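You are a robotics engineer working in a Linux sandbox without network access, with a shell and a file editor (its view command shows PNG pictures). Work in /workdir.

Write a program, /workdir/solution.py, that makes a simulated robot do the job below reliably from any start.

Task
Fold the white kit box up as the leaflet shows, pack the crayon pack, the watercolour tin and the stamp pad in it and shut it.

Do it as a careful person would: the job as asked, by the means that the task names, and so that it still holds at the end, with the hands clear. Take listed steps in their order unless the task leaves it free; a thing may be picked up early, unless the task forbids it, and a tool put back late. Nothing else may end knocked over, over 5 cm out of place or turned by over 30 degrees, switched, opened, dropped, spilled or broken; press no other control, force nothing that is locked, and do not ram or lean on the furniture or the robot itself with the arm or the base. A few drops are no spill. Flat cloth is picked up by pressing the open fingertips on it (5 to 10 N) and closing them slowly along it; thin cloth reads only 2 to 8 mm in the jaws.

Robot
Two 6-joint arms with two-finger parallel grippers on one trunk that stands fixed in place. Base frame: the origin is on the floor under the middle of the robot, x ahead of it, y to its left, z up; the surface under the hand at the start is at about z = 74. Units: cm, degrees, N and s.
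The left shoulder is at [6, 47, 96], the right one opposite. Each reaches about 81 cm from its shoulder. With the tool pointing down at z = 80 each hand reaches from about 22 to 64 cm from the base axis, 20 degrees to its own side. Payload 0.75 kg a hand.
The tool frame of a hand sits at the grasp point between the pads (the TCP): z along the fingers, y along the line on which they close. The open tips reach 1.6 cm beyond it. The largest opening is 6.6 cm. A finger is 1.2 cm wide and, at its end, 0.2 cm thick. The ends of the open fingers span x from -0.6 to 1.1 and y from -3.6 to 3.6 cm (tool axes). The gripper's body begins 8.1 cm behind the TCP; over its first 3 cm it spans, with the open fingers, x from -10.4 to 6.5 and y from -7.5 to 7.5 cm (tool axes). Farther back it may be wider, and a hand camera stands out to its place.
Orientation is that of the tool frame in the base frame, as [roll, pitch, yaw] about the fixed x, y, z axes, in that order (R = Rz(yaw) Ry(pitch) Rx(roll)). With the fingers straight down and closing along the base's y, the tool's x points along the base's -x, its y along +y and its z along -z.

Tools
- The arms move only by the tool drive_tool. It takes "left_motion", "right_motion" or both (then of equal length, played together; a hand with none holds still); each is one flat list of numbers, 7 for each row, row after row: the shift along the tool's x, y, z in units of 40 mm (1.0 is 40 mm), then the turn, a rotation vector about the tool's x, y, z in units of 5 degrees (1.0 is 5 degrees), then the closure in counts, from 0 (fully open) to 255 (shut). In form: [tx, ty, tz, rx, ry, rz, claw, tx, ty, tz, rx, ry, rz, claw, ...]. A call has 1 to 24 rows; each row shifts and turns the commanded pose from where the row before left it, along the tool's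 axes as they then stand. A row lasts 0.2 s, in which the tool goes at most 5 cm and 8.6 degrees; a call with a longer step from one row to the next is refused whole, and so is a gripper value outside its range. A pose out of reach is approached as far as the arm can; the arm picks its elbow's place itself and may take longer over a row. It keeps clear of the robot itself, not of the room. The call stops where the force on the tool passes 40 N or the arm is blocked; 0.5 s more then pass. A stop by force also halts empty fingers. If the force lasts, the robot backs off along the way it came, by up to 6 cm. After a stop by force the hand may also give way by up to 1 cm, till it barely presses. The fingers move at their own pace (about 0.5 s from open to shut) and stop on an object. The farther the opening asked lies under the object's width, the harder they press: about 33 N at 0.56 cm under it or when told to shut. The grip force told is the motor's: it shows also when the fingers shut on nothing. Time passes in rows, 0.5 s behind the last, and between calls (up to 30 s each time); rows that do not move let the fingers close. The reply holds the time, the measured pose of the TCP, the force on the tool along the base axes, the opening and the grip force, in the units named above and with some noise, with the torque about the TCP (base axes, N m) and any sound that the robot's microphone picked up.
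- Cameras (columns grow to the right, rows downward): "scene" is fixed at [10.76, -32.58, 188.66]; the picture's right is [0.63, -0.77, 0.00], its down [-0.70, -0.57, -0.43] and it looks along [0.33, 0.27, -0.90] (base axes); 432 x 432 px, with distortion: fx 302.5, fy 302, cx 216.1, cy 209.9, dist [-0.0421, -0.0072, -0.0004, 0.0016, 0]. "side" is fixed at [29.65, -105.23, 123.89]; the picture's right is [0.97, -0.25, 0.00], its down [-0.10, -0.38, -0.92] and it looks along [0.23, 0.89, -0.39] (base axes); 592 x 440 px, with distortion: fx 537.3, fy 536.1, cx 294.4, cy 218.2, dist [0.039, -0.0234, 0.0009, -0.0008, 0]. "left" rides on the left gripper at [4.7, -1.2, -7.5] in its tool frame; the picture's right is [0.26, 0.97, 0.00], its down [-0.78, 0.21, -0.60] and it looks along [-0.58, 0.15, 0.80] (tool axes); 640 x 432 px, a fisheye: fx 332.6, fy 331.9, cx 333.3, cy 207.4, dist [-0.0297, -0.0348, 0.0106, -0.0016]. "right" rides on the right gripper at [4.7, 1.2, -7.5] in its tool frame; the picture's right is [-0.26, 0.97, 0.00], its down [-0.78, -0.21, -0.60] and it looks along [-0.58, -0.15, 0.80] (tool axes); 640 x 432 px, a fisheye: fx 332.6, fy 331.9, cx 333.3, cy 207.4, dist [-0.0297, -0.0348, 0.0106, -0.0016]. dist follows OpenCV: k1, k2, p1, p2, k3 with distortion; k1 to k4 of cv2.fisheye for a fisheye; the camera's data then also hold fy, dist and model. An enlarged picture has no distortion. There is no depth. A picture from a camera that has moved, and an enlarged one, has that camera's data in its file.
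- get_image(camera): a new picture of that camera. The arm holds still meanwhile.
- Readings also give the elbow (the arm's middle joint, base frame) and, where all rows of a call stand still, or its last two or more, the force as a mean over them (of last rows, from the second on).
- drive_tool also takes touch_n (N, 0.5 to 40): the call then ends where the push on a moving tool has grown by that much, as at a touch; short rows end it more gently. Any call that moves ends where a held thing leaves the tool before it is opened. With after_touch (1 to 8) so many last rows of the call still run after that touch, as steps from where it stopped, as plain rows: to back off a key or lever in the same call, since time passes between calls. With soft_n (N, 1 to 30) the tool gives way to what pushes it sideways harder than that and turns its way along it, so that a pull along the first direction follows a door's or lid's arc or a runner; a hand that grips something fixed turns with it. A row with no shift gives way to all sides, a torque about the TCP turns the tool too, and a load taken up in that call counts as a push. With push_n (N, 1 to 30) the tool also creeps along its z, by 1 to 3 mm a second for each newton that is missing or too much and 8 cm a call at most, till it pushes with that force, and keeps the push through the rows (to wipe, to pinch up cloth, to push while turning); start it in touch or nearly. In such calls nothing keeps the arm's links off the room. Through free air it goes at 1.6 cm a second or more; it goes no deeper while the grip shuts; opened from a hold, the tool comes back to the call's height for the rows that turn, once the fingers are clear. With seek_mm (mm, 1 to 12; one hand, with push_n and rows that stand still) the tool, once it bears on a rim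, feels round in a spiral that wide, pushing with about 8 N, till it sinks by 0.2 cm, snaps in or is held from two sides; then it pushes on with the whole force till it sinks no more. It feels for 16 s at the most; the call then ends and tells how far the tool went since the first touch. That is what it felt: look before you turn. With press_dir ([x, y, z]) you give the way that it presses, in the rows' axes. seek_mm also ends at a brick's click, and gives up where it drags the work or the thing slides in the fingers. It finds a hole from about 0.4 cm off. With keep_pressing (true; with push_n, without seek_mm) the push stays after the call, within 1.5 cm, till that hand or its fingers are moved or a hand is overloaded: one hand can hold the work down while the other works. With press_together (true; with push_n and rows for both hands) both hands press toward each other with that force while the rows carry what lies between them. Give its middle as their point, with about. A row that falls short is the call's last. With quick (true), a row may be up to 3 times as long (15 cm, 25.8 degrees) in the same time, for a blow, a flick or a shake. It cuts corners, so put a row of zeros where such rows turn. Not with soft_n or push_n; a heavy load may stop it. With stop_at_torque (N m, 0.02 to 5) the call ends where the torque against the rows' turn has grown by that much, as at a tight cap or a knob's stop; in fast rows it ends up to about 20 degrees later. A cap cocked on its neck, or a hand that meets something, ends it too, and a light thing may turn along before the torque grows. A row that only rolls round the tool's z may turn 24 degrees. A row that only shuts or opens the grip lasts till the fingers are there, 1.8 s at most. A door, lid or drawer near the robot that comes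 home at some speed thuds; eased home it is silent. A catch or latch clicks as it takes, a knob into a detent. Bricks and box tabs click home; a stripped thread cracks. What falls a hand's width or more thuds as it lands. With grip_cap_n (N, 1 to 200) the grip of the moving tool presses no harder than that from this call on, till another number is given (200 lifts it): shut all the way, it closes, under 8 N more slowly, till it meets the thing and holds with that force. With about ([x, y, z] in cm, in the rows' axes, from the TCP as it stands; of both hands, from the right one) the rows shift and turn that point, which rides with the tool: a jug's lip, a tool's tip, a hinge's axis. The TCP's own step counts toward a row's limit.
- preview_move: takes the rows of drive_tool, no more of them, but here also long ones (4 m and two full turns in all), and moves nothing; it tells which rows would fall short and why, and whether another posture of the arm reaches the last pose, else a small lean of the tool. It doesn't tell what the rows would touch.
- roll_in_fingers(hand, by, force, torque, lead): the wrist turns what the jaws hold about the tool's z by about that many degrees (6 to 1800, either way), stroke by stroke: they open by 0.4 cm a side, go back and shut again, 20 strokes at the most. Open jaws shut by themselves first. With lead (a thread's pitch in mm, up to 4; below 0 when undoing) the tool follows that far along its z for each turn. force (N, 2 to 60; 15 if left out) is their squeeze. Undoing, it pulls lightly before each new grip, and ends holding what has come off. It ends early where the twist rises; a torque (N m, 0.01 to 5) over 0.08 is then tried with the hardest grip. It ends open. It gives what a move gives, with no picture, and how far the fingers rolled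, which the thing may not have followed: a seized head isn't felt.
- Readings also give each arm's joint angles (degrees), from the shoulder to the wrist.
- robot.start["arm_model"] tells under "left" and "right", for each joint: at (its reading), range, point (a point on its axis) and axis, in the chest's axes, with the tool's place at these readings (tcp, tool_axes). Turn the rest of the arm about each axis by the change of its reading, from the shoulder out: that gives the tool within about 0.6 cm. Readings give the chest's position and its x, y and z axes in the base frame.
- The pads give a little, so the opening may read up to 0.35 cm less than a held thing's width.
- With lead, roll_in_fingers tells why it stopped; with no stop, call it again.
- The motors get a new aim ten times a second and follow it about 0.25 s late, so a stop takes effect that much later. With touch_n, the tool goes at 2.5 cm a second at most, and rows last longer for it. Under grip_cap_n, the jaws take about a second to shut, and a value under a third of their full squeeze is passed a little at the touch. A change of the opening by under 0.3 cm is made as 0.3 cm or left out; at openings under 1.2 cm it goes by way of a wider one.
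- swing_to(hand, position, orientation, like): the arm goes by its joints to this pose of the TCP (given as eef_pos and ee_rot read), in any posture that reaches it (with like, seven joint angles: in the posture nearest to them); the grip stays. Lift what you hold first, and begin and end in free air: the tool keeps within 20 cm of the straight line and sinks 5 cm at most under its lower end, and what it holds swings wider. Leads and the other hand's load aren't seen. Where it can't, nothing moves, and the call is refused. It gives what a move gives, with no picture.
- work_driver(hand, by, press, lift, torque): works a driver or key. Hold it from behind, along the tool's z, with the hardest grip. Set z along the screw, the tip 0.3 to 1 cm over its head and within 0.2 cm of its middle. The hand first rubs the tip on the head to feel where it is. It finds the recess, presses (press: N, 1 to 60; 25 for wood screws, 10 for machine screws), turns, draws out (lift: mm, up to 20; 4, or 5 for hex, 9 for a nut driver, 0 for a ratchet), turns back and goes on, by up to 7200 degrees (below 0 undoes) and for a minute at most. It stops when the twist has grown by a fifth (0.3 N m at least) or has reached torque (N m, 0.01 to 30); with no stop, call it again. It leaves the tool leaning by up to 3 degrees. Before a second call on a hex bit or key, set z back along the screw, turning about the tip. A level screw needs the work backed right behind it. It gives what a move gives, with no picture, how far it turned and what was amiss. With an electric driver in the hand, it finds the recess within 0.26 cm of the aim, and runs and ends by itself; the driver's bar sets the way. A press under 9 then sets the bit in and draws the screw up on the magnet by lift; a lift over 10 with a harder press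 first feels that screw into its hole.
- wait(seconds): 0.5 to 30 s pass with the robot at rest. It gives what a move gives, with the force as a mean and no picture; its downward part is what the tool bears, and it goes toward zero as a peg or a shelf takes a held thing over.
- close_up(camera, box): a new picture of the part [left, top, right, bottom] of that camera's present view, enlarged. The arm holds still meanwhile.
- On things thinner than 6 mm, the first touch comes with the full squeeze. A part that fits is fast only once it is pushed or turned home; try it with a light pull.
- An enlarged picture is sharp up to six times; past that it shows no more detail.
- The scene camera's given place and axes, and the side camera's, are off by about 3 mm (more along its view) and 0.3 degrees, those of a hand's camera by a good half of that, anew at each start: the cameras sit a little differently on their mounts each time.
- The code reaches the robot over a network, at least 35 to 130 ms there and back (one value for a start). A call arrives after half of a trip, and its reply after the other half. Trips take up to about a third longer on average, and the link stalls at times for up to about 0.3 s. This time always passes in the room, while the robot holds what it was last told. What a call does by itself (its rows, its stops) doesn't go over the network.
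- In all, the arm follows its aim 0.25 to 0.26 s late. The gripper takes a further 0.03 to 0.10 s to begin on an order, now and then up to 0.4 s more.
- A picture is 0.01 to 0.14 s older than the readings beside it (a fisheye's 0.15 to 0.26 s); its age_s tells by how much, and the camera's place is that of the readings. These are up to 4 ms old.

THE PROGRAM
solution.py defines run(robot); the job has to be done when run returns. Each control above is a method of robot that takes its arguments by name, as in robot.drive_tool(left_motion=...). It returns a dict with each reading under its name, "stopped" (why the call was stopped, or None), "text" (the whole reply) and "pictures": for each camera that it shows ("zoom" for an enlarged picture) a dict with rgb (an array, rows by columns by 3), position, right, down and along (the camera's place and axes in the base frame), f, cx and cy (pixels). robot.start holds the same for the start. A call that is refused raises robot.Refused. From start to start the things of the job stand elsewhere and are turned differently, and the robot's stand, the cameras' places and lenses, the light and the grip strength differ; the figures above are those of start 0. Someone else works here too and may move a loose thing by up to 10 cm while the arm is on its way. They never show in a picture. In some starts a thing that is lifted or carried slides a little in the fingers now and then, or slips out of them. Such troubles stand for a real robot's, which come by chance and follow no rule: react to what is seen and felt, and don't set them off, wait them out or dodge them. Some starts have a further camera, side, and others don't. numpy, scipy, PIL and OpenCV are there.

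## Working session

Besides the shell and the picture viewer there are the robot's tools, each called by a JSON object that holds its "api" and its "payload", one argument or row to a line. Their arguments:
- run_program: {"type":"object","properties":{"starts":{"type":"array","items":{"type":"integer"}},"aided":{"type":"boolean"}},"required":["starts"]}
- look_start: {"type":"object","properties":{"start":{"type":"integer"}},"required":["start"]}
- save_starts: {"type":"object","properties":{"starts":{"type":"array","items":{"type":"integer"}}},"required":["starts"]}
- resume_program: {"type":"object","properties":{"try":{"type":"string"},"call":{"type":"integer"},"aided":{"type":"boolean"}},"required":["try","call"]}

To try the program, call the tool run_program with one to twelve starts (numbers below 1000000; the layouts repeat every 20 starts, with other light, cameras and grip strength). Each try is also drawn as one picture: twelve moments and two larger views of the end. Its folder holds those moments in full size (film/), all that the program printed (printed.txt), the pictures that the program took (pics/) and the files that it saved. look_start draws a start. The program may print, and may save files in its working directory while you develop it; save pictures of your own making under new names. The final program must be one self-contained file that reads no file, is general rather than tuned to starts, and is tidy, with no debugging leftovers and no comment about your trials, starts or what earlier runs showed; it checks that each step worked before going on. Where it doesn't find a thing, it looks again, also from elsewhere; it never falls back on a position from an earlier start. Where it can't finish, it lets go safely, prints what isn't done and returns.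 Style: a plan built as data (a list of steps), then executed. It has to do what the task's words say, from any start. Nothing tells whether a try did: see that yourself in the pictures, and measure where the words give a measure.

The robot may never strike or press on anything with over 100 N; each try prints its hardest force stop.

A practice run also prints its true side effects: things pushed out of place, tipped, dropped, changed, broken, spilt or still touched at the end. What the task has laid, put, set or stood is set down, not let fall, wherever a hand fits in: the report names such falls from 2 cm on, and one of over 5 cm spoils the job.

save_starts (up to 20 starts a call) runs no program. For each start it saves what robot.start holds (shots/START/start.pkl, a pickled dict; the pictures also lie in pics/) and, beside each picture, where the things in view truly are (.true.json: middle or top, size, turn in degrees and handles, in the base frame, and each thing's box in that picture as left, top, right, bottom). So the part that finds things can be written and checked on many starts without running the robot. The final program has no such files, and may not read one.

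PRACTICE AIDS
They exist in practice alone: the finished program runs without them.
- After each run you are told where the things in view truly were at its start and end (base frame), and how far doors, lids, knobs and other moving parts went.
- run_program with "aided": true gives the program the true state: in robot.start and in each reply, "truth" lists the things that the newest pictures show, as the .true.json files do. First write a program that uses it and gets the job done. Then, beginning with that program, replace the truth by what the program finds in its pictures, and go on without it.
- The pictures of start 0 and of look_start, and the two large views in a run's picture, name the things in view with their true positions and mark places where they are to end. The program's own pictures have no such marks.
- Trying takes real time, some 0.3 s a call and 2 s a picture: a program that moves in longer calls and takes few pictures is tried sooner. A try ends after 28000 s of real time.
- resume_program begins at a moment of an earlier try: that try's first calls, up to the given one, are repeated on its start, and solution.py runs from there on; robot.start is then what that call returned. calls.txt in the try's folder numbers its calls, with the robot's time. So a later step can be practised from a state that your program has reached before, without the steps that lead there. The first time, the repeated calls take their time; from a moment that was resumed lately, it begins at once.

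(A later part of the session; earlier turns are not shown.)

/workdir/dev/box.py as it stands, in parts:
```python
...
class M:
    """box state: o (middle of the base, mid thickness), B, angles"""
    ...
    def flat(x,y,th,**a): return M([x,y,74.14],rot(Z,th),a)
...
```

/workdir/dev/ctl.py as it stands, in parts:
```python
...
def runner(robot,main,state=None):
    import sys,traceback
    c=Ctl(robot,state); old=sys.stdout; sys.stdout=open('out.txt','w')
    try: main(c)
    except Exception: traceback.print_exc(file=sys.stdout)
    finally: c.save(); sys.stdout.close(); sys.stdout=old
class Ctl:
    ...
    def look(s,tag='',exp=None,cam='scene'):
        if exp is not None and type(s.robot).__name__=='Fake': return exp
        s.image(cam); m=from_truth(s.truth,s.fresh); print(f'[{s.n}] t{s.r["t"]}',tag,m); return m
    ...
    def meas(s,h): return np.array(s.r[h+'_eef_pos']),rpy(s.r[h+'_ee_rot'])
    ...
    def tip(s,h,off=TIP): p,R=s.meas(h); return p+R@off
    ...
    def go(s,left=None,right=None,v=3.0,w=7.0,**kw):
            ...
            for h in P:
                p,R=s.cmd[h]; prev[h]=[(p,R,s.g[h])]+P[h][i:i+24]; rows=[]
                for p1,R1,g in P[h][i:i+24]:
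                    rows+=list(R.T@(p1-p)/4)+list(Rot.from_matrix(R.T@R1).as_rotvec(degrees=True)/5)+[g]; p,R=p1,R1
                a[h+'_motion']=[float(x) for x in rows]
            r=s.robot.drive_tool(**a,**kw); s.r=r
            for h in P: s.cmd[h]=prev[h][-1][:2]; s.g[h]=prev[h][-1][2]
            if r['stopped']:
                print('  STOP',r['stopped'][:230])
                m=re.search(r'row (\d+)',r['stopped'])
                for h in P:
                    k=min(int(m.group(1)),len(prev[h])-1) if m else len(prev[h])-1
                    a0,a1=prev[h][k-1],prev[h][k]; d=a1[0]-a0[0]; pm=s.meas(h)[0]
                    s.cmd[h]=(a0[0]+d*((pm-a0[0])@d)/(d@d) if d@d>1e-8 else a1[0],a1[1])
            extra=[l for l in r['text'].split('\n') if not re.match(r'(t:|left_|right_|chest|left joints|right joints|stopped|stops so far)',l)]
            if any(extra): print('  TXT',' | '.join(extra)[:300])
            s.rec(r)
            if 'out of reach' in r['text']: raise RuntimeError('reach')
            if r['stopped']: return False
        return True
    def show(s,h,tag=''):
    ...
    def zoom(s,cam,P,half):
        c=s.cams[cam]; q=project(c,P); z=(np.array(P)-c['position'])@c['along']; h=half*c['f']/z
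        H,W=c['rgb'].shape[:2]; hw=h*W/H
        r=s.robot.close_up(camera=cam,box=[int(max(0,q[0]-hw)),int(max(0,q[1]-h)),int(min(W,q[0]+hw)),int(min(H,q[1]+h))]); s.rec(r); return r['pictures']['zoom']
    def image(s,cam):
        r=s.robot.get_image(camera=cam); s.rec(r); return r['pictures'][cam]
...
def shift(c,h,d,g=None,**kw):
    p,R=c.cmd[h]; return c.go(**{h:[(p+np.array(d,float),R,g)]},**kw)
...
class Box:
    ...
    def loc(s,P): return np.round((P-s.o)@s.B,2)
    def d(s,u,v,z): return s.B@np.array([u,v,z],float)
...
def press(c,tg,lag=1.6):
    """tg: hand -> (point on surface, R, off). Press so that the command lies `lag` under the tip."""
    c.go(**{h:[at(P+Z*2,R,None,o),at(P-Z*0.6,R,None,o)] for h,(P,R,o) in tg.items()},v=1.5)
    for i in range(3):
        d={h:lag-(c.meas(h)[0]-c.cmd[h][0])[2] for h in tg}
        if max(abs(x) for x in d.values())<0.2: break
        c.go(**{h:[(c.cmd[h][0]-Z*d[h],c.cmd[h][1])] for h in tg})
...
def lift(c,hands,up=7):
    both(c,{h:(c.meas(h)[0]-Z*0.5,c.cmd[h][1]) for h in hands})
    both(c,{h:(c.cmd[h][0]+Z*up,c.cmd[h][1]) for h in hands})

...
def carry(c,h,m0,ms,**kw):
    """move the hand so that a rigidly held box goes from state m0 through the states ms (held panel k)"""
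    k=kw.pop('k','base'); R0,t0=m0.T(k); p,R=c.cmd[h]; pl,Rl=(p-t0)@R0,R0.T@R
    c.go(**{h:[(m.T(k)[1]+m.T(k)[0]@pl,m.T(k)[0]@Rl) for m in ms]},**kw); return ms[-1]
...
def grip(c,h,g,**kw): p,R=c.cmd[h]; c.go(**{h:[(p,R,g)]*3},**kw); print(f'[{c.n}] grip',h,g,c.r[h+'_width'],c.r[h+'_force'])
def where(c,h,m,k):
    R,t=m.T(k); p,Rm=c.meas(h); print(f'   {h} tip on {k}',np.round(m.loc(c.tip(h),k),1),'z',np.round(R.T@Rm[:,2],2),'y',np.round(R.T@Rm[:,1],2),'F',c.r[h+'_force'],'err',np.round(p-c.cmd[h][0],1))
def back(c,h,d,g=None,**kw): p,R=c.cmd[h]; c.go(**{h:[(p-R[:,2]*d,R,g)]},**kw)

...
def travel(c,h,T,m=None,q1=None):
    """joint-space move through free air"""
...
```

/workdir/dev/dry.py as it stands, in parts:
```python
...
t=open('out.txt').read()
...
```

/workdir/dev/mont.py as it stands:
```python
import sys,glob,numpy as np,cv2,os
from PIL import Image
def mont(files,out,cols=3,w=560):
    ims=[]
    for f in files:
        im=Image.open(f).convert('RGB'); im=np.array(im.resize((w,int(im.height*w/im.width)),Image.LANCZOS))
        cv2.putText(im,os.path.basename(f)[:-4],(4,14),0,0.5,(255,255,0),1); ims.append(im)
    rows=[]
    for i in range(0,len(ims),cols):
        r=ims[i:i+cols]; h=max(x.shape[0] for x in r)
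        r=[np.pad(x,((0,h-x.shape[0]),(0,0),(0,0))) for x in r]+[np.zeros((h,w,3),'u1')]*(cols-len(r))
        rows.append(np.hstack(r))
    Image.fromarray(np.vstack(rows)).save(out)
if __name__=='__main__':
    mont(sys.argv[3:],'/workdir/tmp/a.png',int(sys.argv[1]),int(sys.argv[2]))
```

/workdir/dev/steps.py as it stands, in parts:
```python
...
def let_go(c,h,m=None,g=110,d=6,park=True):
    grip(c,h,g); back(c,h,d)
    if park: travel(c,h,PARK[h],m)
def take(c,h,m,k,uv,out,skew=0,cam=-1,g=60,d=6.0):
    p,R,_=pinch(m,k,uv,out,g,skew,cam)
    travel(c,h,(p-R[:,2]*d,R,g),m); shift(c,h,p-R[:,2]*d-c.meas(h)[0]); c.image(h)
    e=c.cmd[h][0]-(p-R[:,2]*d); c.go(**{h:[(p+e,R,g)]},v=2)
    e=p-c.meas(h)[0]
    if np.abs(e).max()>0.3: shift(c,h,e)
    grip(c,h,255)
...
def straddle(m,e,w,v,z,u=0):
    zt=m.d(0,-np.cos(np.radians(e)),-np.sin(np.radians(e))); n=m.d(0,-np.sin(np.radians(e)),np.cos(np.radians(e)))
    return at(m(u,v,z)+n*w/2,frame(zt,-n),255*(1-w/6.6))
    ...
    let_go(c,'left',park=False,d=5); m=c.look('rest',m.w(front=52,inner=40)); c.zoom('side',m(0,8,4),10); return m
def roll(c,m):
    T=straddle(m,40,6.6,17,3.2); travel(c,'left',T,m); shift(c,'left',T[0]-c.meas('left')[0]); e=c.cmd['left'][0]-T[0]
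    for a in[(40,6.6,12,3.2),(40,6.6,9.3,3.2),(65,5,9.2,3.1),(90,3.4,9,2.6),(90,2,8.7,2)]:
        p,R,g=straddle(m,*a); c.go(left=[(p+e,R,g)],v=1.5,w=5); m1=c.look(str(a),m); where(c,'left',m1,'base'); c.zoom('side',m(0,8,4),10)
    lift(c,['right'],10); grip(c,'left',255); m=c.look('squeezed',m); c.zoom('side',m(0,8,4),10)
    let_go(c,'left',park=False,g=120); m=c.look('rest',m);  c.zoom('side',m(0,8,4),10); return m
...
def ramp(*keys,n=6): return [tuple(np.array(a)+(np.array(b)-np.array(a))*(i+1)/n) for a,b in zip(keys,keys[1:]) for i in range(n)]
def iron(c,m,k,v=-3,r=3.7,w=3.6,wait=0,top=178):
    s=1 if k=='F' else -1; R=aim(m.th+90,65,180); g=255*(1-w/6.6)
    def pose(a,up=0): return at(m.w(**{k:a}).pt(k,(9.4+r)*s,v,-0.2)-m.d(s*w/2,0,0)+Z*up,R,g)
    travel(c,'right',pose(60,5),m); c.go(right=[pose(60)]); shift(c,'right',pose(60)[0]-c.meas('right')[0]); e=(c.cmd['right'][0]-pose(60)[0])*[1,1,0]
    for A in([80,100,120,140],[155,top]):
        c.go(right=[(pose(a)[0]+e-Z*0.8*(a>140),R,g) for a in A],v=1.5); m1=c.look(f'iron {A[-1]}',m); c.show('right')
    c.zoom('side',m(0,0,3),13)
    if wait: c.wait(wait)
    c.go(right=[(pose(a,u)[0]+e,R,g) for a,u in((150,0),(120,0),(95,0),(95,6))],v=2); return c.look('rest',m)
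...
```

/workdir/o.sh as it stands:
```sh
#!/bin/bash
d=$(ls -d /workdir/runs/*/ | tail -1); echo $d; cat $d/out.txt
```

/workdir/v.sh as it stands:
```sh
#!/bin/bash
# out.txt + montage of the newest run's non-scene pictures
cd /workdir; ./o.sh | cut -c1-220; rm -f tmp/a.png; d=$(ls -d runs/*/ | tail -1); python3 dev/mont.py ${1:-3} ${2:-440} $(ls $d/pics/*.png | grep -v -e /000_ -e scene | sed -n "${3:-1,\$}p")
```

```bash
cd /workdir && ./v.sh 3 450
```

```text
/workdir/runs/045_start4/
[105] t147.0  o [35.4 -5.7 74.1] th 19.6 up [-0.  0.] Nf=-1 N=78 front=1 top=5 inner=50 Ff=-1 F=78 Fb=-1 Nw=1
[108]  l tip [34.11 -0.97 74.53] err [0.43 0.02 1.22] F [-5.2, 8.4, 14.7] w 0.0 q [ 57  41  95  23  15 -34]
(0.9, 'front', 'f-')
[109] t153.0 held o [35.5 -6.  74.1] th 19.6 up [-0.  0.] Nf=-1 N=78 top=5 inner=50 Ff=-1 F=78 Fb=-1 Nw=1
[115] t163.8 iron 140 o [35.6 -6.1 74.1] th 19.5 up [0. 0.] Nf=-1 N=126 top=5 inner=50 Ff=-1 F=78 Fb=-1 Nw=1
[115]  r tip [ 31.48 -10.64  77.58] err [-0.35  0.22  0.92] F [-7.3, -5.4, 5.4] w 3.62 q [ 44  29 110  41  37  82]
  STOP stopped in row 3 (right hand): the force on the tool passed its limit at 44 N (the readings are from after the stop); the commanded pose is now the measured one
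[117] t165.4 iron 178 o [35.9 -5.9 74.1] th 19.2 up [-0. -0.] Nf=-18 N=142 top=5 inner=50 Nb=-18 Ff=-1 F=78 Fb=-1 Nw=1
[117]  r tip [ 31.97 -10.02  76.65] err [0.02 0.79 0.11] F [1.9, 0.1, 6.2] w 3.65 q [ 43  31 108  43  37  79]
[120] t167.6 rest o [37.4 -5.2 74.2] th 20.4 up [ 0. -0.] Nf=-4 N=82 top=5 inner=50 Nb=-4 Ff=-1 F=78 Fb=-1 Nw=1
[125] t175.7 iron 140 o [33.7 -6.3 74.2] th 16.4 up [0. 0.] Nf=-4 N=81 top=5 inner=50 Nb=-4 Ff=-1 F=81 Fb=-1 Nw=1
[125]  r tip [42.77 -6.82 75.36] err [-0.28  0.41 -1.33] F [9.6, 5.7, -3.7] w 3.56 q [38 49 75 32 54 88]
[127] t177.2 iron 178 o [33.7 -6.2 74.2] th 16.4 up [ 0. -0.] Nf=-4 N=81 top=5 inner=50 Nb=-4 Ff=-1 F=82 Fb=-1 Nw=1
[127]  r tip [42.8  -6.71 75.15] err [0.67 0.86 1.46] F [2.5, -2.7, 14.3] w 3.62 q [38 48 78 34 50 85]
[131] t183.2 rest o [33.6 -6.2 74.2] th 15.6 up [ 0. -0.] Nf=-4 N=81 top=5 inner=50 Nb=-4 Ff=-1 F=78 Fb=-1 Nw=1
[133] t187.0 later o [33.6 -6.2 74.2] th 15.6 up [ 0. -0.] Nf=-4 N=81 top=5 inner=50 Nb=-4 Ff=-1 F=78 Fb=-1 Nw=1
[136] t189.4 end o [33.6 -6.2 74.2] th 15.6 up [ 0. -0.] Nf=-4 N=81 top=5 inner=50 Nb=-4 Ff=-1 F=78 Fb=-1 Nw=1
```

View /workdir/tmp/a.png

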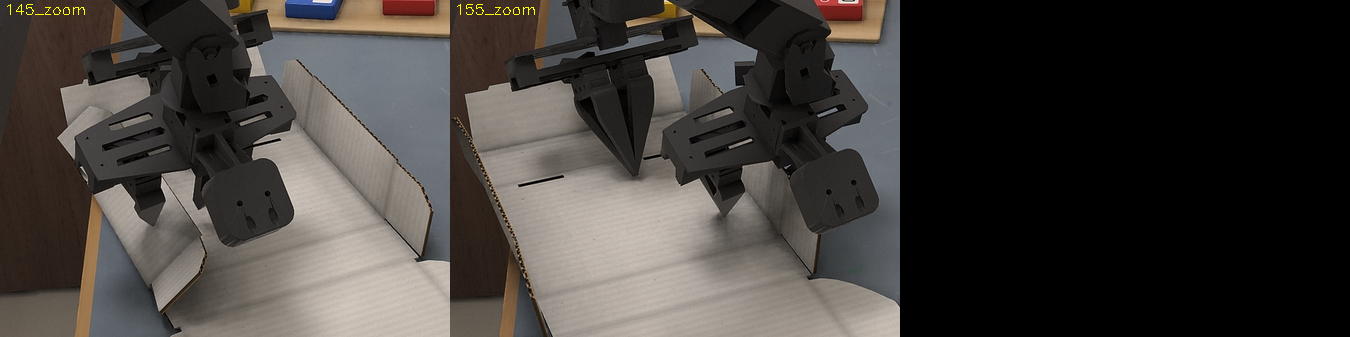

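```bash
cd /workdir
python3 - <<'EOF'
s=open('dev/steps.py').read()
s=s[:s.index('def iron(')]+'''def upright(c,m,k='N',v=-3,skew=25,cam=-1,a=94):
    s=1 if k=='F' else -1
    take(c,'right',m,k,(11.6*s,v),(s,0),skew,cam); m1=c.look('wall held',m); where(c,'right',m1,k)
    carry(c,'right',m,[m.w(**{k:a})],k=k,v=1.5,w=5); m=c.look('upright',m.w(**{k:90})); where(c,'right',m,k); return m
def roll(c,m,u=-2):
    T=straddle(m,40,6.6,17,3.0,u); travel(c,'left',T,m); shift(c,'left',T[0]-c.meas('left')[0]); e=c.cmd['left'][0]-T[0]
    for a in[(40,6.6,9.5,3.0),(40,6.6,7.9,3.0),(55,5.5,7.9,3.0),(70,4.6,7.9,2.8),(90,3.4,8.0,2.4),(90,2,8.1,1.8)]:
        p,R,g=straddle(m,*a,u)
        ok=c.go(left=[(p+e,R,g)],v=1.5,w=5); m1=c.look(str(a),m); where(c,'left',m1,'base'); c.zoom('side',m(0,8,4),10)
        if not ok: return
    grip(c,'right',110); grip(c,'left',255); m=c.look('squeezed',m); c.zoom('side',m(0,8,4),10); c.image('right')
    let_go(c,'left',park=False,g=120); m=c.look('rest',m);  c.zoom('side',m(0,8,4),10); return m
'''
s=s.replace("def roll(c,m):","def roll0(c,m):")
open('dev/steps.py','w').write(s)
EOF
cat > solution.py <<'EOF'
import sys; sys.path.insert(0,'/workdir/dev')
from steps import *
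def run(robot): runner(robot,main,('/workdir/runs/043_start4',182))
def main(c):
    lift(c,['right'],9)
    m=c.look('',M.flat(37.7,-0.1,15.8,N=78,F=78,top=5,inner=50,Nf=80,Nb=80,Ff=80,Fb=80,front=39))
    m=upright(c,m); m=roll(c,m)
EOF
V=1 python3 dev/dry.py runs/043_start4 182 | cut -c1-200 | tail -50
```

```text
  CLOSE 184 (-1.6, 'body', 'cam')
  CLOSE 185 (-1.7, 'body', 'body')
[190] grip right 255 0.0 [0, 0, 0]
   right tip on N [-11.6  -3.    0. ] z [0.91 0.42 0.  ] y [ 0.  0. -1.] F [0, 0, 0] err [ 0. -0.  0.]
  CLOSE 191 (0.9, 'cam', 'd405')
   right tip on N [-11.6  -3.    0.2] z [ 0.9   0.42 -0.06] y [-0.07  0.   -1.  ] F [0, 0, 0] err [ 0. -0.  0.]
   left tip on base [-2.   7.4  5.5] z [-0.   -0.77 -0.64] y [ 0.    0.64 -0.77] F [0, 0, 0] err [ 0. -0. -0.]
   left tip on base [-2.   5.8  5.5] z [-0.   -0.77 -0.64] y [ 0.    0.64 -0.77] F [0, 0, 0] err [ 0. -0. -0.]
   left tip on base [-2.   5.6  4.6] z [ 0.   -0.57 -0.82] y [-0.    0.82 -0.57] F [0, 0, 0] err [ 0. -0. -0.]
   left tip on base [-2.   5.7  3.6] z [ 0.   -0.34 -0.94] y [-0.    0.94 -0.34] F [0, 0, 0] err [ 0. -0. -0.]
   left tip on base [-2.   6.3  2.4] z [-0. -0. -1.] y [ 0.  1. -0.] F [0, 0, 0] err [ 0. -0. -0.]
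   left tip on base [-2.   7.1  1.8] z [-0. -0. -1.] y [ 0.  1. -0.] F [0, 0, 0] err [ 0. -0. -0.]
[207] grip right 110 3.752941176470588 [0, 0, 0]
[208] grip left 255 0.0 [0, 0, 0]
[211] grip left 120 3.4941176470588236 [0, 0, 0]
```

```bash
cd /workdir && cat > solution.py <<'EOF'
import sys; sys.path.insert(0,'/workdir/dev')
from steps import *
def run(robot): runner(robot,main,('/workdir/runs/043_start4',182))
def main(c):
    m=c.look('',M.flat(37.7,-0.1,15.8,N=78,F=78,top=5,inner=50,Nf=80,Nb=80,Ff=80,Fb=80,front=39))
    shift(c,'left',[-2,9,2]); lift(c,['right'],9)
    m=upright(c,m); m=roll(c,m)
EOF
python3 dev/dry.py runs/043_start4 182 | cut -c1-200 | tail -50
```

```text
dry ok
```

{"api": "resume_program", "payload": {
  "try": "runs/043_start4",
  "call": 182,
  "aided": true
}}

```text
start 4: the program ran to its end; ended at 309 s after 26 calls; force stops 0; side effects: kit box front is still touched; kit box inner is still touched; kit box right side is still touched; picture: runs/046_start4/film.png
truly, at the start (base frame, cm): white kit box middle [39.1, -1.5, 74.1], turned -159.0 degrees; crayon pack middle [36.7, 34.2, 75.4], turned -100.0 degrees; white kit box inside top [39.1, -1.6, 74.3], turned -159.0 degrees; watercolour tin middle [45.7, 32.1, 75.4], turned -105.0 degrees; stamp pad middle [54.6, 29.9, 75.5], turned -99.0 degrees; white kit box right front ear middle [24.0, 4.3, 74.1], turned to -0.0 degrees (shut 90.0, open 0.0); white kit box right side middle [27.8, -5.8, 74.1], turned to 0.0 degrees (shut 90.0, open 0.0); white kit box front wall middle [35.2, 8.6, 74.1], turned to -0.0 degrees (shut 90.0, open 0.0); white kit box wall top middle [34.2, 11.4, 74.1], turned to -0.0 degrees (shut 90.0, open 0.0); white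 kit box inner wall middle [33.1, 14.2, 74.1], turned to -0.0 degrees (shut 90.0, open 0.0); white kit box right back ear middle [31.6, -15.8, 74.1], turned to 0.0 degrees (shut 90.0, open 0.0); white kit box back wall middle [42.9, -11.6, 74.1], turned to -0.0 degrees (shut 90.0, open 0.0); white kit box left front ear middle [46.5, 12.9, 74.1], turned to -0.0 degrees (shut 90.0, open 0.0); white kit box left side middle [50.3, 2.8, 74.1], turned to 0.0 degrees (shut 90.0, open 0.0); goods board middle [45.7, 32.1, 74.3], turned -103.0 degrees; white kit box left back ear middle [54.2, -7.2, 74.1], turned to 0.0 degrees (shut 90.0, open 0.0)
truly, at the end (base frame, cm): white kit box middle [37.1, 0.3, 74.1], turned -159.0 degrees; crayon pack middle [36.7, 34.2, 75.4], turned -100.0 degrees; white kit box inside top [37.2, 0.1, 74.3], turned -159.0 degrees; watercolour tin middle [45.7, 32.1, 75.4], turned -105.0 degrees; stamp pad middle [54.6, 29.9, 75.5], turned -99.0 degrees; white kit box wall top middle [34.2, 7.9, 79.8], turned to 8.4 degrees (shut 90.0, open 0.0); white kit box inner wall middle [35.2, 5.4, 80.1], turned to 82.1 degrees (shut 90.0, open 0.0); white kit box right side middle [28.4, -3.0, 76.8], turned to 91.5 degrees (shut 90.0, open 0.0); white kit box front wall middle [34.2, 7.9, 76.8], turned to 89.9 degrees (shut 90.0, open 0.0); white kit box right front ear middle [28.4, 5.3, 76.7], turned to 89.6 degrees (shut 90.0, open 0.0); white kit box right back ear middle [34.0, -9.7, 76.7], turned to 82.3 degrees (shut 90.0, open 0.0); white kit box left front ear middle [41.2, 9.7, 77.4], turned to 99.6 degrees (shut 90.0, open 0.0); white kit box back wall middle [41.0, -9.8, 74.1], turned to 0.0 degrees (shut 90.0, open 0.0); white kit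 box left side middle [46.4, 3.8, 76.8], turned to 77.8 degrees (shut 90.0, open 0.0); white kit box left back ear middle [46.8, -5.1, 77.3], turned to 77.5 degrees (shut 90.0, open 0.0); white kit box right lid wing middle [34.5, -23.7, 74.2], turned to 1.3 degrees (shut 90.0, open 0.0)
truly, parts that move: white kit box right front ear turns from 90 (shut) to 0 (open) degrees: -0 at the start, -0 to 89.6 on the way, 89.6 at the end; white kit box right side turns from 90 (shut) to 0 (open) degrees: 0 at the start, 0 to 91.5 on the way, 91.5 at the end; white kit box front wall turns from 90 (shut) to 0 (open) degrees: -0 at the start, -0 to 89.9 on the way, 89.9 at the end; white kit box wall top turns from 90 (shut) to 0 (open) degrees: -0 at the start, -0 to 8.7 on the way, 8.4 at the end; white kit box inner wall turns from 90 (shut) to 0 (open) degrees: -0 at the start, -0 to 82.1 on the way, 82.1 at the end; white kit box right back ear turns from 90 (shut) to 0 (open) degrees: 0 at the start, 0 to 82.8 on the way, 82.3 at the end; white kit box back wall turns from 90 (shut) to 0 (open) degrees: -0 at the start, -1.4 to 0.3 on the way, 0 at the end; white kit box left front ear turns from 90 (shut) to 0 (open) degrees: -0 at the start, -0 to 99.6 on the way, 99.6 at the end
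```

```bash
cd /workdir && ./v.sh 4 370 '2,$'
```

```text
/workdir/runs/046_start4/
[183] t276.0  o [37.7 -0.1 74.1] th 15.8 up [0. 0.] Nf=79 N=76 front=39 top=5 inner=51 Nb=82 Ff=82 F=78 Fb=78 Nw=1
[193] grip right 255 0.19 [-2.7, -3.9, 2.3]
[194] t293.8 wall held o [37.1  0.6 74.2] th 20.5 up [ 0. -0.] Nf=79 N=74 front=38 top=5 inner=51 Nb=82 Ff=82 F=78 Fb=78 Nw=1
   right tip on N [-11.5  -2.9   0.5] z [0.91 0.41 0.01] y [-0.03  0.09 -1.  ] F [-2.7, -3.9, 2.3] err [0.2 0.2 0.9]
[196] t295.4 upright o [36.9  0.4 74.2] th 21.6 up [-0.  0.] Nf=87 N=91 front=38 top=5 inner=51 Nb=82 Ff=82 F=78 Fb=78 Nw=1
   right tip on N [-11.8  -2.4   0.4] z [0.9  0.44 0.01] y [-0.03  0.09 -1.  ] F [-4.9, -4.9, 3.7] err [0.1 0.3 1. ]
[201] t305.3 (40, 6.6, 9.5, 3.0) o [37.1  0.3 74.1] th 21.0 up [0. 0.] Nf=89 N=91 front=79 top=8 inner=68 Nb=82 Ff=86 F=76 Fb=78 Nw=1
   left tip on base [-2.2  8.   5.3] z [ 0.01 -0.76 -0.65] y [-0.01  0.65 -0.76] F [-3.4, 6.4, 2.8] err [0.2 0.5 0.1]
[204] t306.7 (40, 6.6, 7.9, 3.0) o [37.1  0.3 74.1] th 21.0 up [0. 0.] Nf=89 N=91 front=82 top=9 inner=72 Nb=82 Ff=87 F=76 Fb=78 Nw=1
   left tip on base [-2.2  6.4  5.3] z [ 0.01 -0.76 -0.65] y [-0.01  0.65 -0.76] F [-4.1, 6.5, 3.3] err [0.2 0.5 0.1]
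  STOP stopped in row 5 (left hand): the held thing left the tool; the commanded pose is now the measured one
[207] t309.0 (55, 5.5, 7.9, 3.0) o [37.1  0.3 74.1] th 20.8 up [-0.  0.] Nf=90 N=92 front=90 top=8 inner=82 Nb=82 Ff=100 F=78 Fb=78 Nw=1
   left tip on base [-2.4  6.   4.6] z [ 0.01 -0.61 -0.79] y [-0.02  0.79 -0.61] F [-1.8, -0.9, 2.8] err [ 0.2  0.1 -0. ]
```

View /workdir/tmp/a.png

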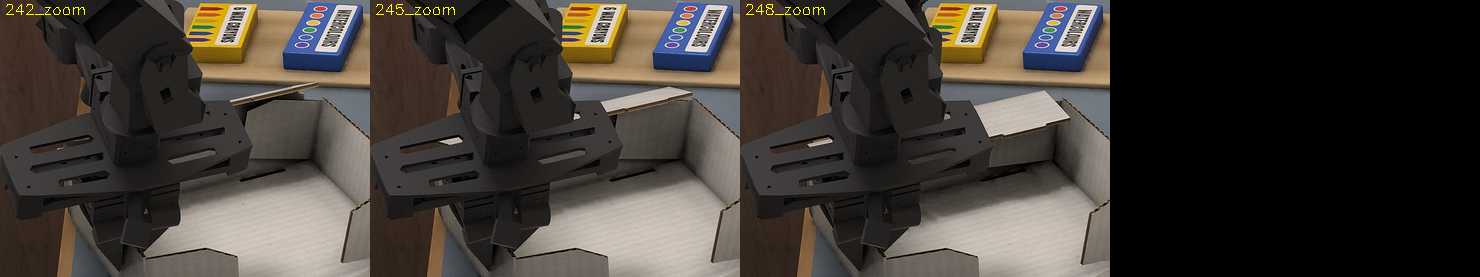

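```bash
cd /workdir && python3 - <<'EOF'
s=open('dev/ctl.py').read()
s=s.replace("""                    s.cmd[h]=(a0[0]+d*((pm-a0[0])@d)/(d@d) if d@d>1e-8 else a1[0],a1[1])
""","""                    s.cmd[h]=(a0[0]+d*((pm-a0[0])@d)/(d@d) if d@d>1e-8 else a1[0],a1[1]); s.g[h]=a1[2]
                    if 'now the measured' in r['stopped']: s.cmd[h]=s.meas(h)
""")
s=s.replace("print('  STOP',r['stopped'][:230])","print('  STOP',r['stopped'][:110])")
open('dev/ctl.py','w').write(s)
s=open('dev/steps.py').read()
s=s.replace("""        if not ok: return
""","""        if not ok and 'held thing' not in c.r['stopped']: return
""")
open('dev/steps.py','w').write(s)
EOF
cat > solution.py <<'EOF'
import sys; sys.path.insert(0,'/workdir/dev')
from steps import *
def run(robot): runner(robot,main,('/workdir/runs/046_start4',207))
def main(c):
    c.cmd['left']=c.meas('left'); u=-2
    m=c.look('',M.flat(37.1,0.3,20.8,N=90,F=78,top=5,inner=80,Nf=90,Nb=80,Ff=80,Fb=80,front=90))
    for a in[(70,4.6,8.1,2.8),(80,4,8.1,2.6),(90,3.4,8.1,2.4),(90,2,8.1,1.8)]:
        p,R,g=straddle(m,*a,u)
        ok=c.go(left=[(p,R,g)],v=1.5,w=5); m1=c.look(str(a),m); where(c,'left',m1,'base'); c.zoom('side',m(0,8,4),10)
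        if not ok and 'held thing' not in c.r['stopped']: return
    grip(c,'right',110); grip(c,'left',255); m=c.look('squeezed',m); c.zoom('side',m(0,8,4),10)
    let_go(c,'left',park=False,g=120); m=c.look('rest',m);  c.zoom('side',m(0,8,4),10); return m
EOF
python3 dev/dry.py runs/046_start4 207 | cut -c1-200 | tail -50
```

```text
  CLOSE 220 (0.8, 'f-', 'd405')
```

{"api": "resume_program", "payload": {
  "try": "runs/046_start4",
  "call": 207,
  "aided": true
}}

```text
start 4: the program ran to its end; ended at 324 s after 21 calls; force stops 0; side effects: kit box inner is still touched; picture: runs/047_start4/film.png
truly, at the start (base frame, cm): white kit box middle [39.1, -1.5, 74.1], turned -159.0 degrees; crayon pack middle [36.7, 34.2, 75.4], turned -100.0 degrees; white kit box inside top [39.1, -1.6, 74.3], turned -159.0 degrees; watercolour tin middle [45.7, 32.1, 75.4], turned -105.0 degrees; stamp pad middle [54.6, 29.9, 75.5], turned -99.0 degrees; white kit box right front ear middle [24.0, 4.3, 74.1], turned to -0.0 degrees (shut 90.0, open 0.0); white kit box right side middle [27.8, -5.8, 74.1], turned to 0.0 degrees (shut 90.0, open 0.0); white kit box front wall middle [35.2, 8.6, 74.1], turned to -0.0 degrees (shut 90.0, open 0.0); white kit box wall top middle [34.2, 11.4, 74.1], turned to -0.0 degrees (shut 90.0, open 0.0); white kit box inner wall middle [33.1, 14.2, 74.1], turned to -0.0 degrees (shut 90.0, open 0.0); white kit box right back ear middle [31.6, -15.8, 74.1], turned to 0.0 degrees (shut 90.0, open 0.0); white kit box back wall middle [42.9, -11.6, 74.1], turned to -0.0 degrees (shut 90.0, open 0.0); white kit box left front ear middle [46.5, 12.9, 74.1], turned to -0.0 degrees (shut 90.0, open 0.0); white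 kit box left side middle [50.3, 2.8, 74.1], turned to 0.0 degrees (shut 90.0, open 0.0); goods board middle [45.7, 32.1, 74.3], turned -103.0 degrees; white kit box left back ear middle [54.2, -7.2, 74.1], turned to 0.0 degrees (shut 90.0, open 0.0)
truly, at the end (base frame, cm): white kit box middle [38.0, -0.1, 74.1], turned -156.0 degrees; crayon pack middle [36.7, 34.2, 75.4], turned -100.0 degrees; white kit box inside top [38.1, -0.3, 74.3], turned -156.0 degrees; watercolour tin middle [45.7, 32.1, 75.4], turned -105.0 degrees; stamp pad middle [54.6, 29.9, 75.5], turned -99.0 degrees; white kit box right side middle [29.0, -4.1, 76.8], turned to 80.6 degrees (shut 90.0, open 0.0); white kit box inner wall middle [35.0, 6.7, 80.2], turned to 89.9 degrees (shut 90.0, open 0.0); white kit box wall top middle [34.0, 9.0, 79.5], turned to 11.1 degrees (shut 90.0, open 0.0); white kit box front wall middle [34.4, 8.2, 76.7], turned to 70.5 degrees (shut 90.0, open 0.0); white kit box right front ear middle [28.4, 4.5, 77.2], turned to 85.2 degrees (shut 90.0, open 0.0); white kit box right back ear middle [35.0, -10.4, 77.2], turned to 82.1 degrees (shut 90.0, open 0.0); white kit box left front ear middle [41.2, 10.1, 77.3], turned to 84.7 degrees (shut 90.0, open 0.0); white kit box back wall middle [42.4, -10.0, 74.2], turned to 0.0 degrees (shut 90.0, open 0.0); white kit box left side middle [47.1, 3.9, 76.8], turned to 79.0 degrees (shut 90.0, open 0.0); white kit box left back ear middle [47.9, -5.0, 77.3], turned to 77.3 degrees (shut 90.0, open 0.0); white kit box right lid wing middle [36.6, -24.2, 74.2], turned to 1.3 degrees (shut 90.0, open 0.0)
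truly, parts that move: white kit box right front ear turns from 90 (shut) to 0 (open) degrees: -0 at the start, -0 to 144.2 on the way, 85.2 at the end; white kit box right side turns from 90 (shut) to 0 (open) degrees: 0 at the start, 0 to 91.5 on the way, 80.6 at the end; white kit box front wall turns from 90 (shut) to 0 (open) degrees: -0 at the start, -0 to 91.9 on the way, 70.5 at the end; white kit box wall top turns from 90 (shut) to 0 (open) degrees: -0 at the start, -0 to 24.8 on the way, 11.1 at the end; white kit box inner wall turns from 90 (shut) to 0 (open) degrees: -0 at the start, -0 to 126.4 on the way, 89.9 at the end; white kit box right back ear turns from 90 (shut) to 0 (open) degrees: 0 at the start, 0 to 82.3 on the way, 82.1 at the end; white kit box back wall turns from 90 (shut) to 0 (open) degrees: -0 at the start, -0.5 to 0.3 on the way, 0 at the end; white kit box left front ear turns from 90 (shut) to 0 (open) degrees: -0 at the start, -0 to 103.3 on the way, 84.7 at the end
```

```bash
cd /workdir && ./v.sh 4 370
```

```text
/workdir/runs/047_start4/
[208] t309.1  o [37.1  0.3 74.1] th 20.8 up [-0.  0.] Nf=90 N=92 front=90 top=8 inner=82 Nb=82 Ff=100 F=78 Fb=78 Nw=1
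  STOP stopped in row 4 (left hand): the held thing left the tool; the commanded pose is now the measured one
[210] t311.3 (70, 4.6, 8.1, 2.8) o [37.5 -0.1 74.1] th 19.6 up [-0.  0.] Nf=109 N=91 front=91 top=11 inner=82 Nb=82 Ff=102 F=79 Fb=78 Nw=1
   left tip on base [-2.3  6.5  4.7] z [ 0.02 -0.46 -0.89] y [-0.03  0.89 -0.46] F [0.5, 1.0, 3.2] err [0. 0. 0.]
[213] t313.1 (80, 4, 8.1, 2.6) o [37.8 -0.3 74.1] th 19.1 up [-0. -0.] Nf=138 N=91 front=92 top=14 inner=82 Nb=82 Ff=103 F=80 Fb=78 Nw=1
   left tip on base [-2.1  6.5  5.1] z [ 0.02 -0.21 -0.98] y [-0.03  0.98 -0.21] F [-10.5, 18.8, 20.3] err [ 0.6 -0.1  2.2]
[216] t314.5 (90, 3.4, 8.1, 2.4) o [37.8 -0.3 74.1] th 18.9 up [-0.  0.] Nf=141 N=91 front=92 top=10 inner=91 Nb=82 Ff=102 F=82 Fb=78 Nw=1
   left tip on base [-2.   6.5  5.3] z [ 0.01 -0.06 -1.  ] y [-0.03  1.   -0.06] F [-9.6, 17.7, 23.5] err [ 0.8 -0.3  2.8]
[219] t315.8 (90, 2, 8.1, 1.8) o [37.8 -0.4 74.1] th 19.0 up [0. 0.] Nf=121 N=91 front=91 top=3 inner=102 Nb=82 Ff=100 F=83 Fb=78 Nw=1
   left tip on base [-2.   6.7  5.2] z [ 0.01 -0.05 -1.  ] y [-0.02  1.   -0.05] F [-1.2, 5.3, 35.0] err [ 0.9 -0.8  3.3]
[221] grip right 110 3.78 [-2.6, -3.3, -0.6]
[222] grip left 255 1.65 [-1.4, 6.1, 18.3]
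[223] t319.9 squeezed o [38.1 -0.7 74.1] th 20.8 up [-0.  0.] Nf=90 N=86 front=90 top=24 inner=126 Nb=82 Ff=90 F=86 Fb=77 Nw=1
[225] grip left 120 3.54 [2.7, -2.4, 5.3]
  CLOSE 226 (0.8, 'f-', 'd405')
[227] t323.2 rest o [38.  -0.1 74.1] th 23.8 up [ 0. -0.] Nf=85 N=81 front=70 top=11 inner=90 Nb=82 Ff=85 F=79 Fb=77 Nw=1
```

View /workdir/tmp/a.png

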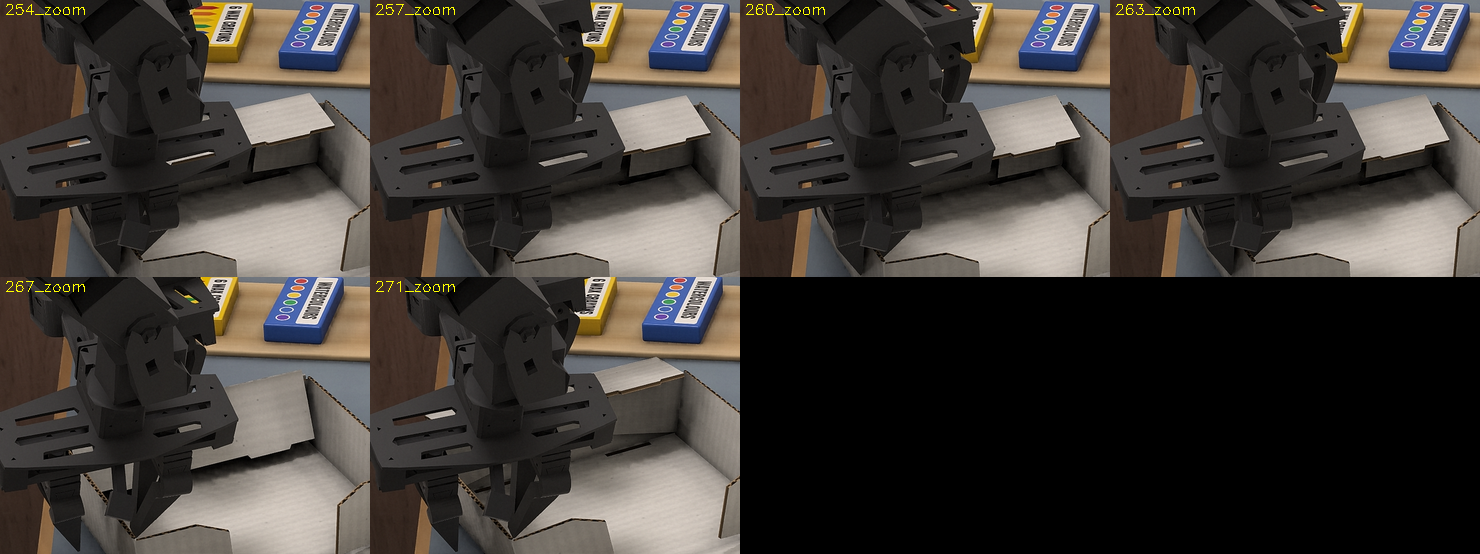

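```bash
cd /workdir
python3 - <<'EOF'
s=open('dev/ctl.py').read()
s=s.replace("""            if r['stopped']: return False
""","""            if r['stopped'] and 'held thing left' in r['stopped'] and i+k<n: return s.go(**{h:P[h][i+k:] for h in P},v=4.9,w=8.5,**kw)
            if r['stopped'] and 'held thing left' in r['stopped']: return s.go(**{h:P[h][-1:] for h in P},v=4.9,w=8.5,**kw)
            if r['stopped']: return False
""")
open('dev/ctl.py','w').write(s)
s=open('dev/steps.py').read()
s+='''def finger(m,e,w,v,z,u=0):
    n=np.array([np.sin(np.radians(e)),-np.cos(np.radians(e))])*w; return straddle(m,e,w,v+n[0],z+n[1],u)
def roll(c,m,dv=0,dz=0,pics=True):
    T=finger(m,40,6.6,13.5+dv,7.8+dz); travel(c,'left',T,m); shift(c,'left',T[0]-c.meas('left')[0]); e=c.cmd['left'][0]-T[0]
    for E,w,v,z in[(40,6.6,6.05,7.5),(45,5.2,5.6,6.05),(52,4.3,5.7,4.85),(62,3.3,6,3.6),(75,2.1,6.55,2.5)]:
        p,R,g=finger(m,E,w,v+dv,z+dz)
        ok=c.go(left=[(p+e,R,g)],v=1.5,w=5); m1=c.look(str(E),m); t=m1.loc(c.tip('left')+c.meas('left')[1][:,1]*np.array([[-.5],[.5]])*c.r['left_width']); print('   B,A',np.round(t[:,1:],1).ravel(),c.r['left_force'])
        if pics: c.image('right')
        if not ok: return
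    shift(c,'right',[0,-3,5]); grip(c,'left',255); m=c.look('squeezed',m); print(c.r['text'][-200:]); c.zoom('side',m(0,8,4),10)
    let_go(c,'left',park=False,g=120); m=c.look('rest',m);  c.zoom('side',m(0,8,4),10); return m
'''
s=s.replace("def roll(c,m,u=-2)","def roll1(c,m,u=-2)")
open('dev/steps.py','w').write(s)
EOF
cat > solution.py <<'EOF'
import sys; sys.path.insert(0,'/workdir/dev')
from steps import *
def run(robot): runner(robot,main,('/workdir/runs/043_start4',182))
def main(c):
    m=c.look('',M.flat(37.7,-0.1,15.8,N=78,F=78,top=5,inner=50,Nf=80,Nb=80,Ff=80,Fb=80,front=39))
    m=roll(c,m)
EOF
python3 dev/dry.py runs/043_start4 182 | cut -c1-200 | tail -50
```

```text
dry ok
```

{"api": "resume_program", "payload": {
  "try": "runs/043_start4",
  "call": 182,
  "aided": true
}}

```text
start 4: the program ran to its end; ended at 304 s after 28 calls; force stops 0; side effects: kit box inner is still touched; picture: runs/048_start4/film.png
truly, at the start (base frame, cm): white kit box middle [39.1, -1.5, 74.1], turned -159.0 degrees; crayon pack middle [36.7, 34.2, 75.4], turned -100.0 degrees; white kit box inside top [39.1, -1.6, 74.3], turned -159.0 degrees; watercolour tin middle [45.7, 32.1, 75.4], turned -105.0 degrees; stamp pad middle [54.6, 29.9, 75.5], turned -99.0 degrees; white kit box right front ear middle [24.0, 4.3, 74.1], turned to -0.0 degrees (shut 90.0, open 0.0); white kit box right side middle [27.8, -5.8, 74.1], turned to 0.0 degrees (shut 90.0, open 0.0); white kit box front wall middle [35.2, 8.6, 74.1], turned to -0.0 degrees (shut 90.0, open 0.0); white kit box wall top middle [34.2, 11.4, 74.1], turned to -0.0 degrees (shut 90.0, open 0.0); white kit box inner wall middle [33.1, 14.2, 74.1], turned to -0.0 degrees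 (shut 90.0, open 0.0); white kit box right back ear middle [31.6, -15.8, 74.1], turned to 0.0 degrees (shut 90.0, open 0.0); white kit box back wall middle [42.9, -11.6, 74.1], turned to -0.0 degrees (shut 90.0, open 0.0); white kit box left front ear middle [46.5, 12.9, 74.1], turned to -0.0 degrees (shut 90.0, open 0.0); white kit box left side middle [50.3, 2.8, 74.1], turned to 0.0 degrees (shut 90.0, open 0.0); goods board middle [45.7, 32.1, 74.3], turned -103.0 degrees; white kit box left back ear middle [54.2, -7.2, 74.1], turned to 0.0 degrees (shut 90.0, open 0.0)
truly, at the end (base frame, cm): white kit box middle [38.3, -3.0, 74.2], turned -162.0 degrees; crayon pack middle [36.7, 34.2, 75.4], turned -100.0 degrees; white kit box inside top [38.3, -3.1, 74.3], turned -162.0 degrees; watercolour tin middle [45.7, 32.1, 75.4], turned -105.0 degrees; stamp pad middle [54.6, 29.9, 75.5], turned -99.0 degrees; white kit box inner wall middle [35.3, 6.1, 81.6], turned to 57.9 degrees (shut 90.0, open 0.0); white kit box wall top middle [34.8, 7.4, 79.1], turned to 5.6 degrees (shut 90.0, open 0.0); white kit box front wall middle [35.3, 6.0, 76.5], turned to 60.9 degrees (shut 90.0, open 0.0); white kit box right back ear middle [34.3, -13.0, 77.2], turned to 82.2 degrees (shut 90.0, open 0.0); white kit box left front ear middle [42.4, 7.1, 77.3], turned to 82.4 degrees (shut 90.0, open 0.0); white kit box right side middle [28.9, -6.1, 76.8], turned to 80.4 degrees (shut 90.0, open 0.0); white kit box right front ear middle [29.1, 2.6, 77.3], turned to 82.7 degrees (shut 90.0, open 0.0); white kit box back wall middle [41.7, -13.2, 74.1], turned to -0.0 degrees (shut 90.0, open 0.0); white kit box left back ear middle [47.7, -8.7, 77.3], turned to 77.4 degrees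 (shut 90.0, open 0.0); white kit box left side middle [47.7, 0.2, 76.8], turned to 78.9 degrees (shut 90.0, open 0.0); white kit box lid middle [45.0, -23.0, 74.1], turned to -0.0 degrees (shut 90.0, open 0.0)
truly, parts that move: white kit box right front ear turns from 90 (shut) to 0 (open) degrees: -0 at the start, -0 to 106.8 on the way, 82.7 at the end; white kit box right side turns from 90 (shut) to 0 (open) degrees: 0 at the start, 0 to 82.2 on the way, 80.4 at the end; white kit box front wall turns from 90 (shut) to 0 (open) degrees: -0 at the start, -0 to 92.6 on the way, 60.9 at the end; white kit box wall top turns from 90 (shut) to 0 (open) degrees: -0 at the start, -0 to 14.1 on the way, 5.6 at the end; white kit box inner wall turns from 90 (shut) to 0 (open) degrees: -0 at the start, -0 to 97 on the way, 57.9 at the end; white kit box right back ear turns from 90 (shut) to 0 (open) degrees: 0 at the start, 0 to 82.3 on the way, 82.2 at the end; white kit box back wall turns from 90 (shut) to 0 (open) degrees: -0 at the start, -0 to -0 on the way, -0 at the end; white kit box left front ear turns from 90 (shut) to 0 (open) degrees: -0 at the start, -0 to 101.5 on the way, 82.4 at the end
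```

```bash
cd /workdir && ./v.sh 4 370
```

```text
/workdir/runs/048_start4/
[183] t276.0  o [37.7 -0.1 74.1] th 15.8 up [0. 0.] Nf=79 N=76 front=39 top=5 inner=51 Nb=82 Ff=82 F=78 Fb=78 Nw=1
[188] t285.1 40 o [37.7 -0.  74.1] th 15.8 up [-0.  0.] Nf=87 N=75 front=83 top=8 inner=70 Nb=82 Ff=88 F=77 Fb=78 Nw=1
   B,A [ 6.4  7.2 10.7  2.1] [-5.4, 6.6, 4.2]
[191] t286.7 45 o [37.7 -0.  74.1] th 15.8 up [0. 0.] Nf=102 N=76 front=90 top=9 inner=77 Nb=82 Ff=96 F=77 Fb=78 Nw=1
   B,A [5.4 6.5 9.1 2.7] [-4.1, 5.0, 8.4]
[194] t288.1 52 o [37.7 -0.  74.1] th 15.8 up [-0.  0.] Nf=107 N=78 front=93 top=12 inner=76 Nb=82 Ff=101 F=78 Fb=78 Nw=1
   B,A [5.2 6.2 8.5 3.4] [-6.7, 8.0, 19.9]
  STOP stopped in row 3 (left hand): the held thing left the tool; the commanded pose is now the measured one
[198] t291.3 62 o [37.9 -0.2 74.1] th 15.8 up [-0. -0.] Nf=106 N=79 front=92 top=13 inner=78 Nb=82 Ff=102 F=79 Fb=78 Nw=1
   B,A [5.4 5.9 8.2 4.2] [-9.4, 11.6, 20.6]
[201] t293.4 75 o [38.3 -0.9 74.1] th 17.1 up [-0. -0.] Nf=105 N=80 front=92 top=11 inner=82 Nb=82 Ff=101 F=79 Fb=78 Nw=1
   B,A [6.1 5.9 8.3 5.1] [-10.5, 13.7, 27.2]
[204] grip left 255 1.84 [-4.2, 9.7, 30.8]
[205] t300.9 squeezed o [38.5 -1.1 74.1] th 17.6 up [-0. -0.] Nf=103 N=81 front=92 top=2 inner=97 Nb=82 Ff=99 F=81 Fb=78 Nw=1
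21.61, -31.4, 117.19]
left joints allow a turn about the tool's z of: [230.0, -110.0]
chest position: [-0.04, 0.01, 96.01]
chest axes: [[1.0, 0.0, 0.0005], [0.0, 1.0, -0.0002], [-0.0005, 0.0002, 1.0]]
[207] grip left 120 3.54 [-3.2, 7.5, 22.8]
[209] t303.7 rest o [38.3 -2.9 74.1] th 18.5 up [0. 0.] Nf=83 N=80 front=61 top=6 inner=58 Nb=82 Ff=82 F=79 Fb=77 Nw=1
```

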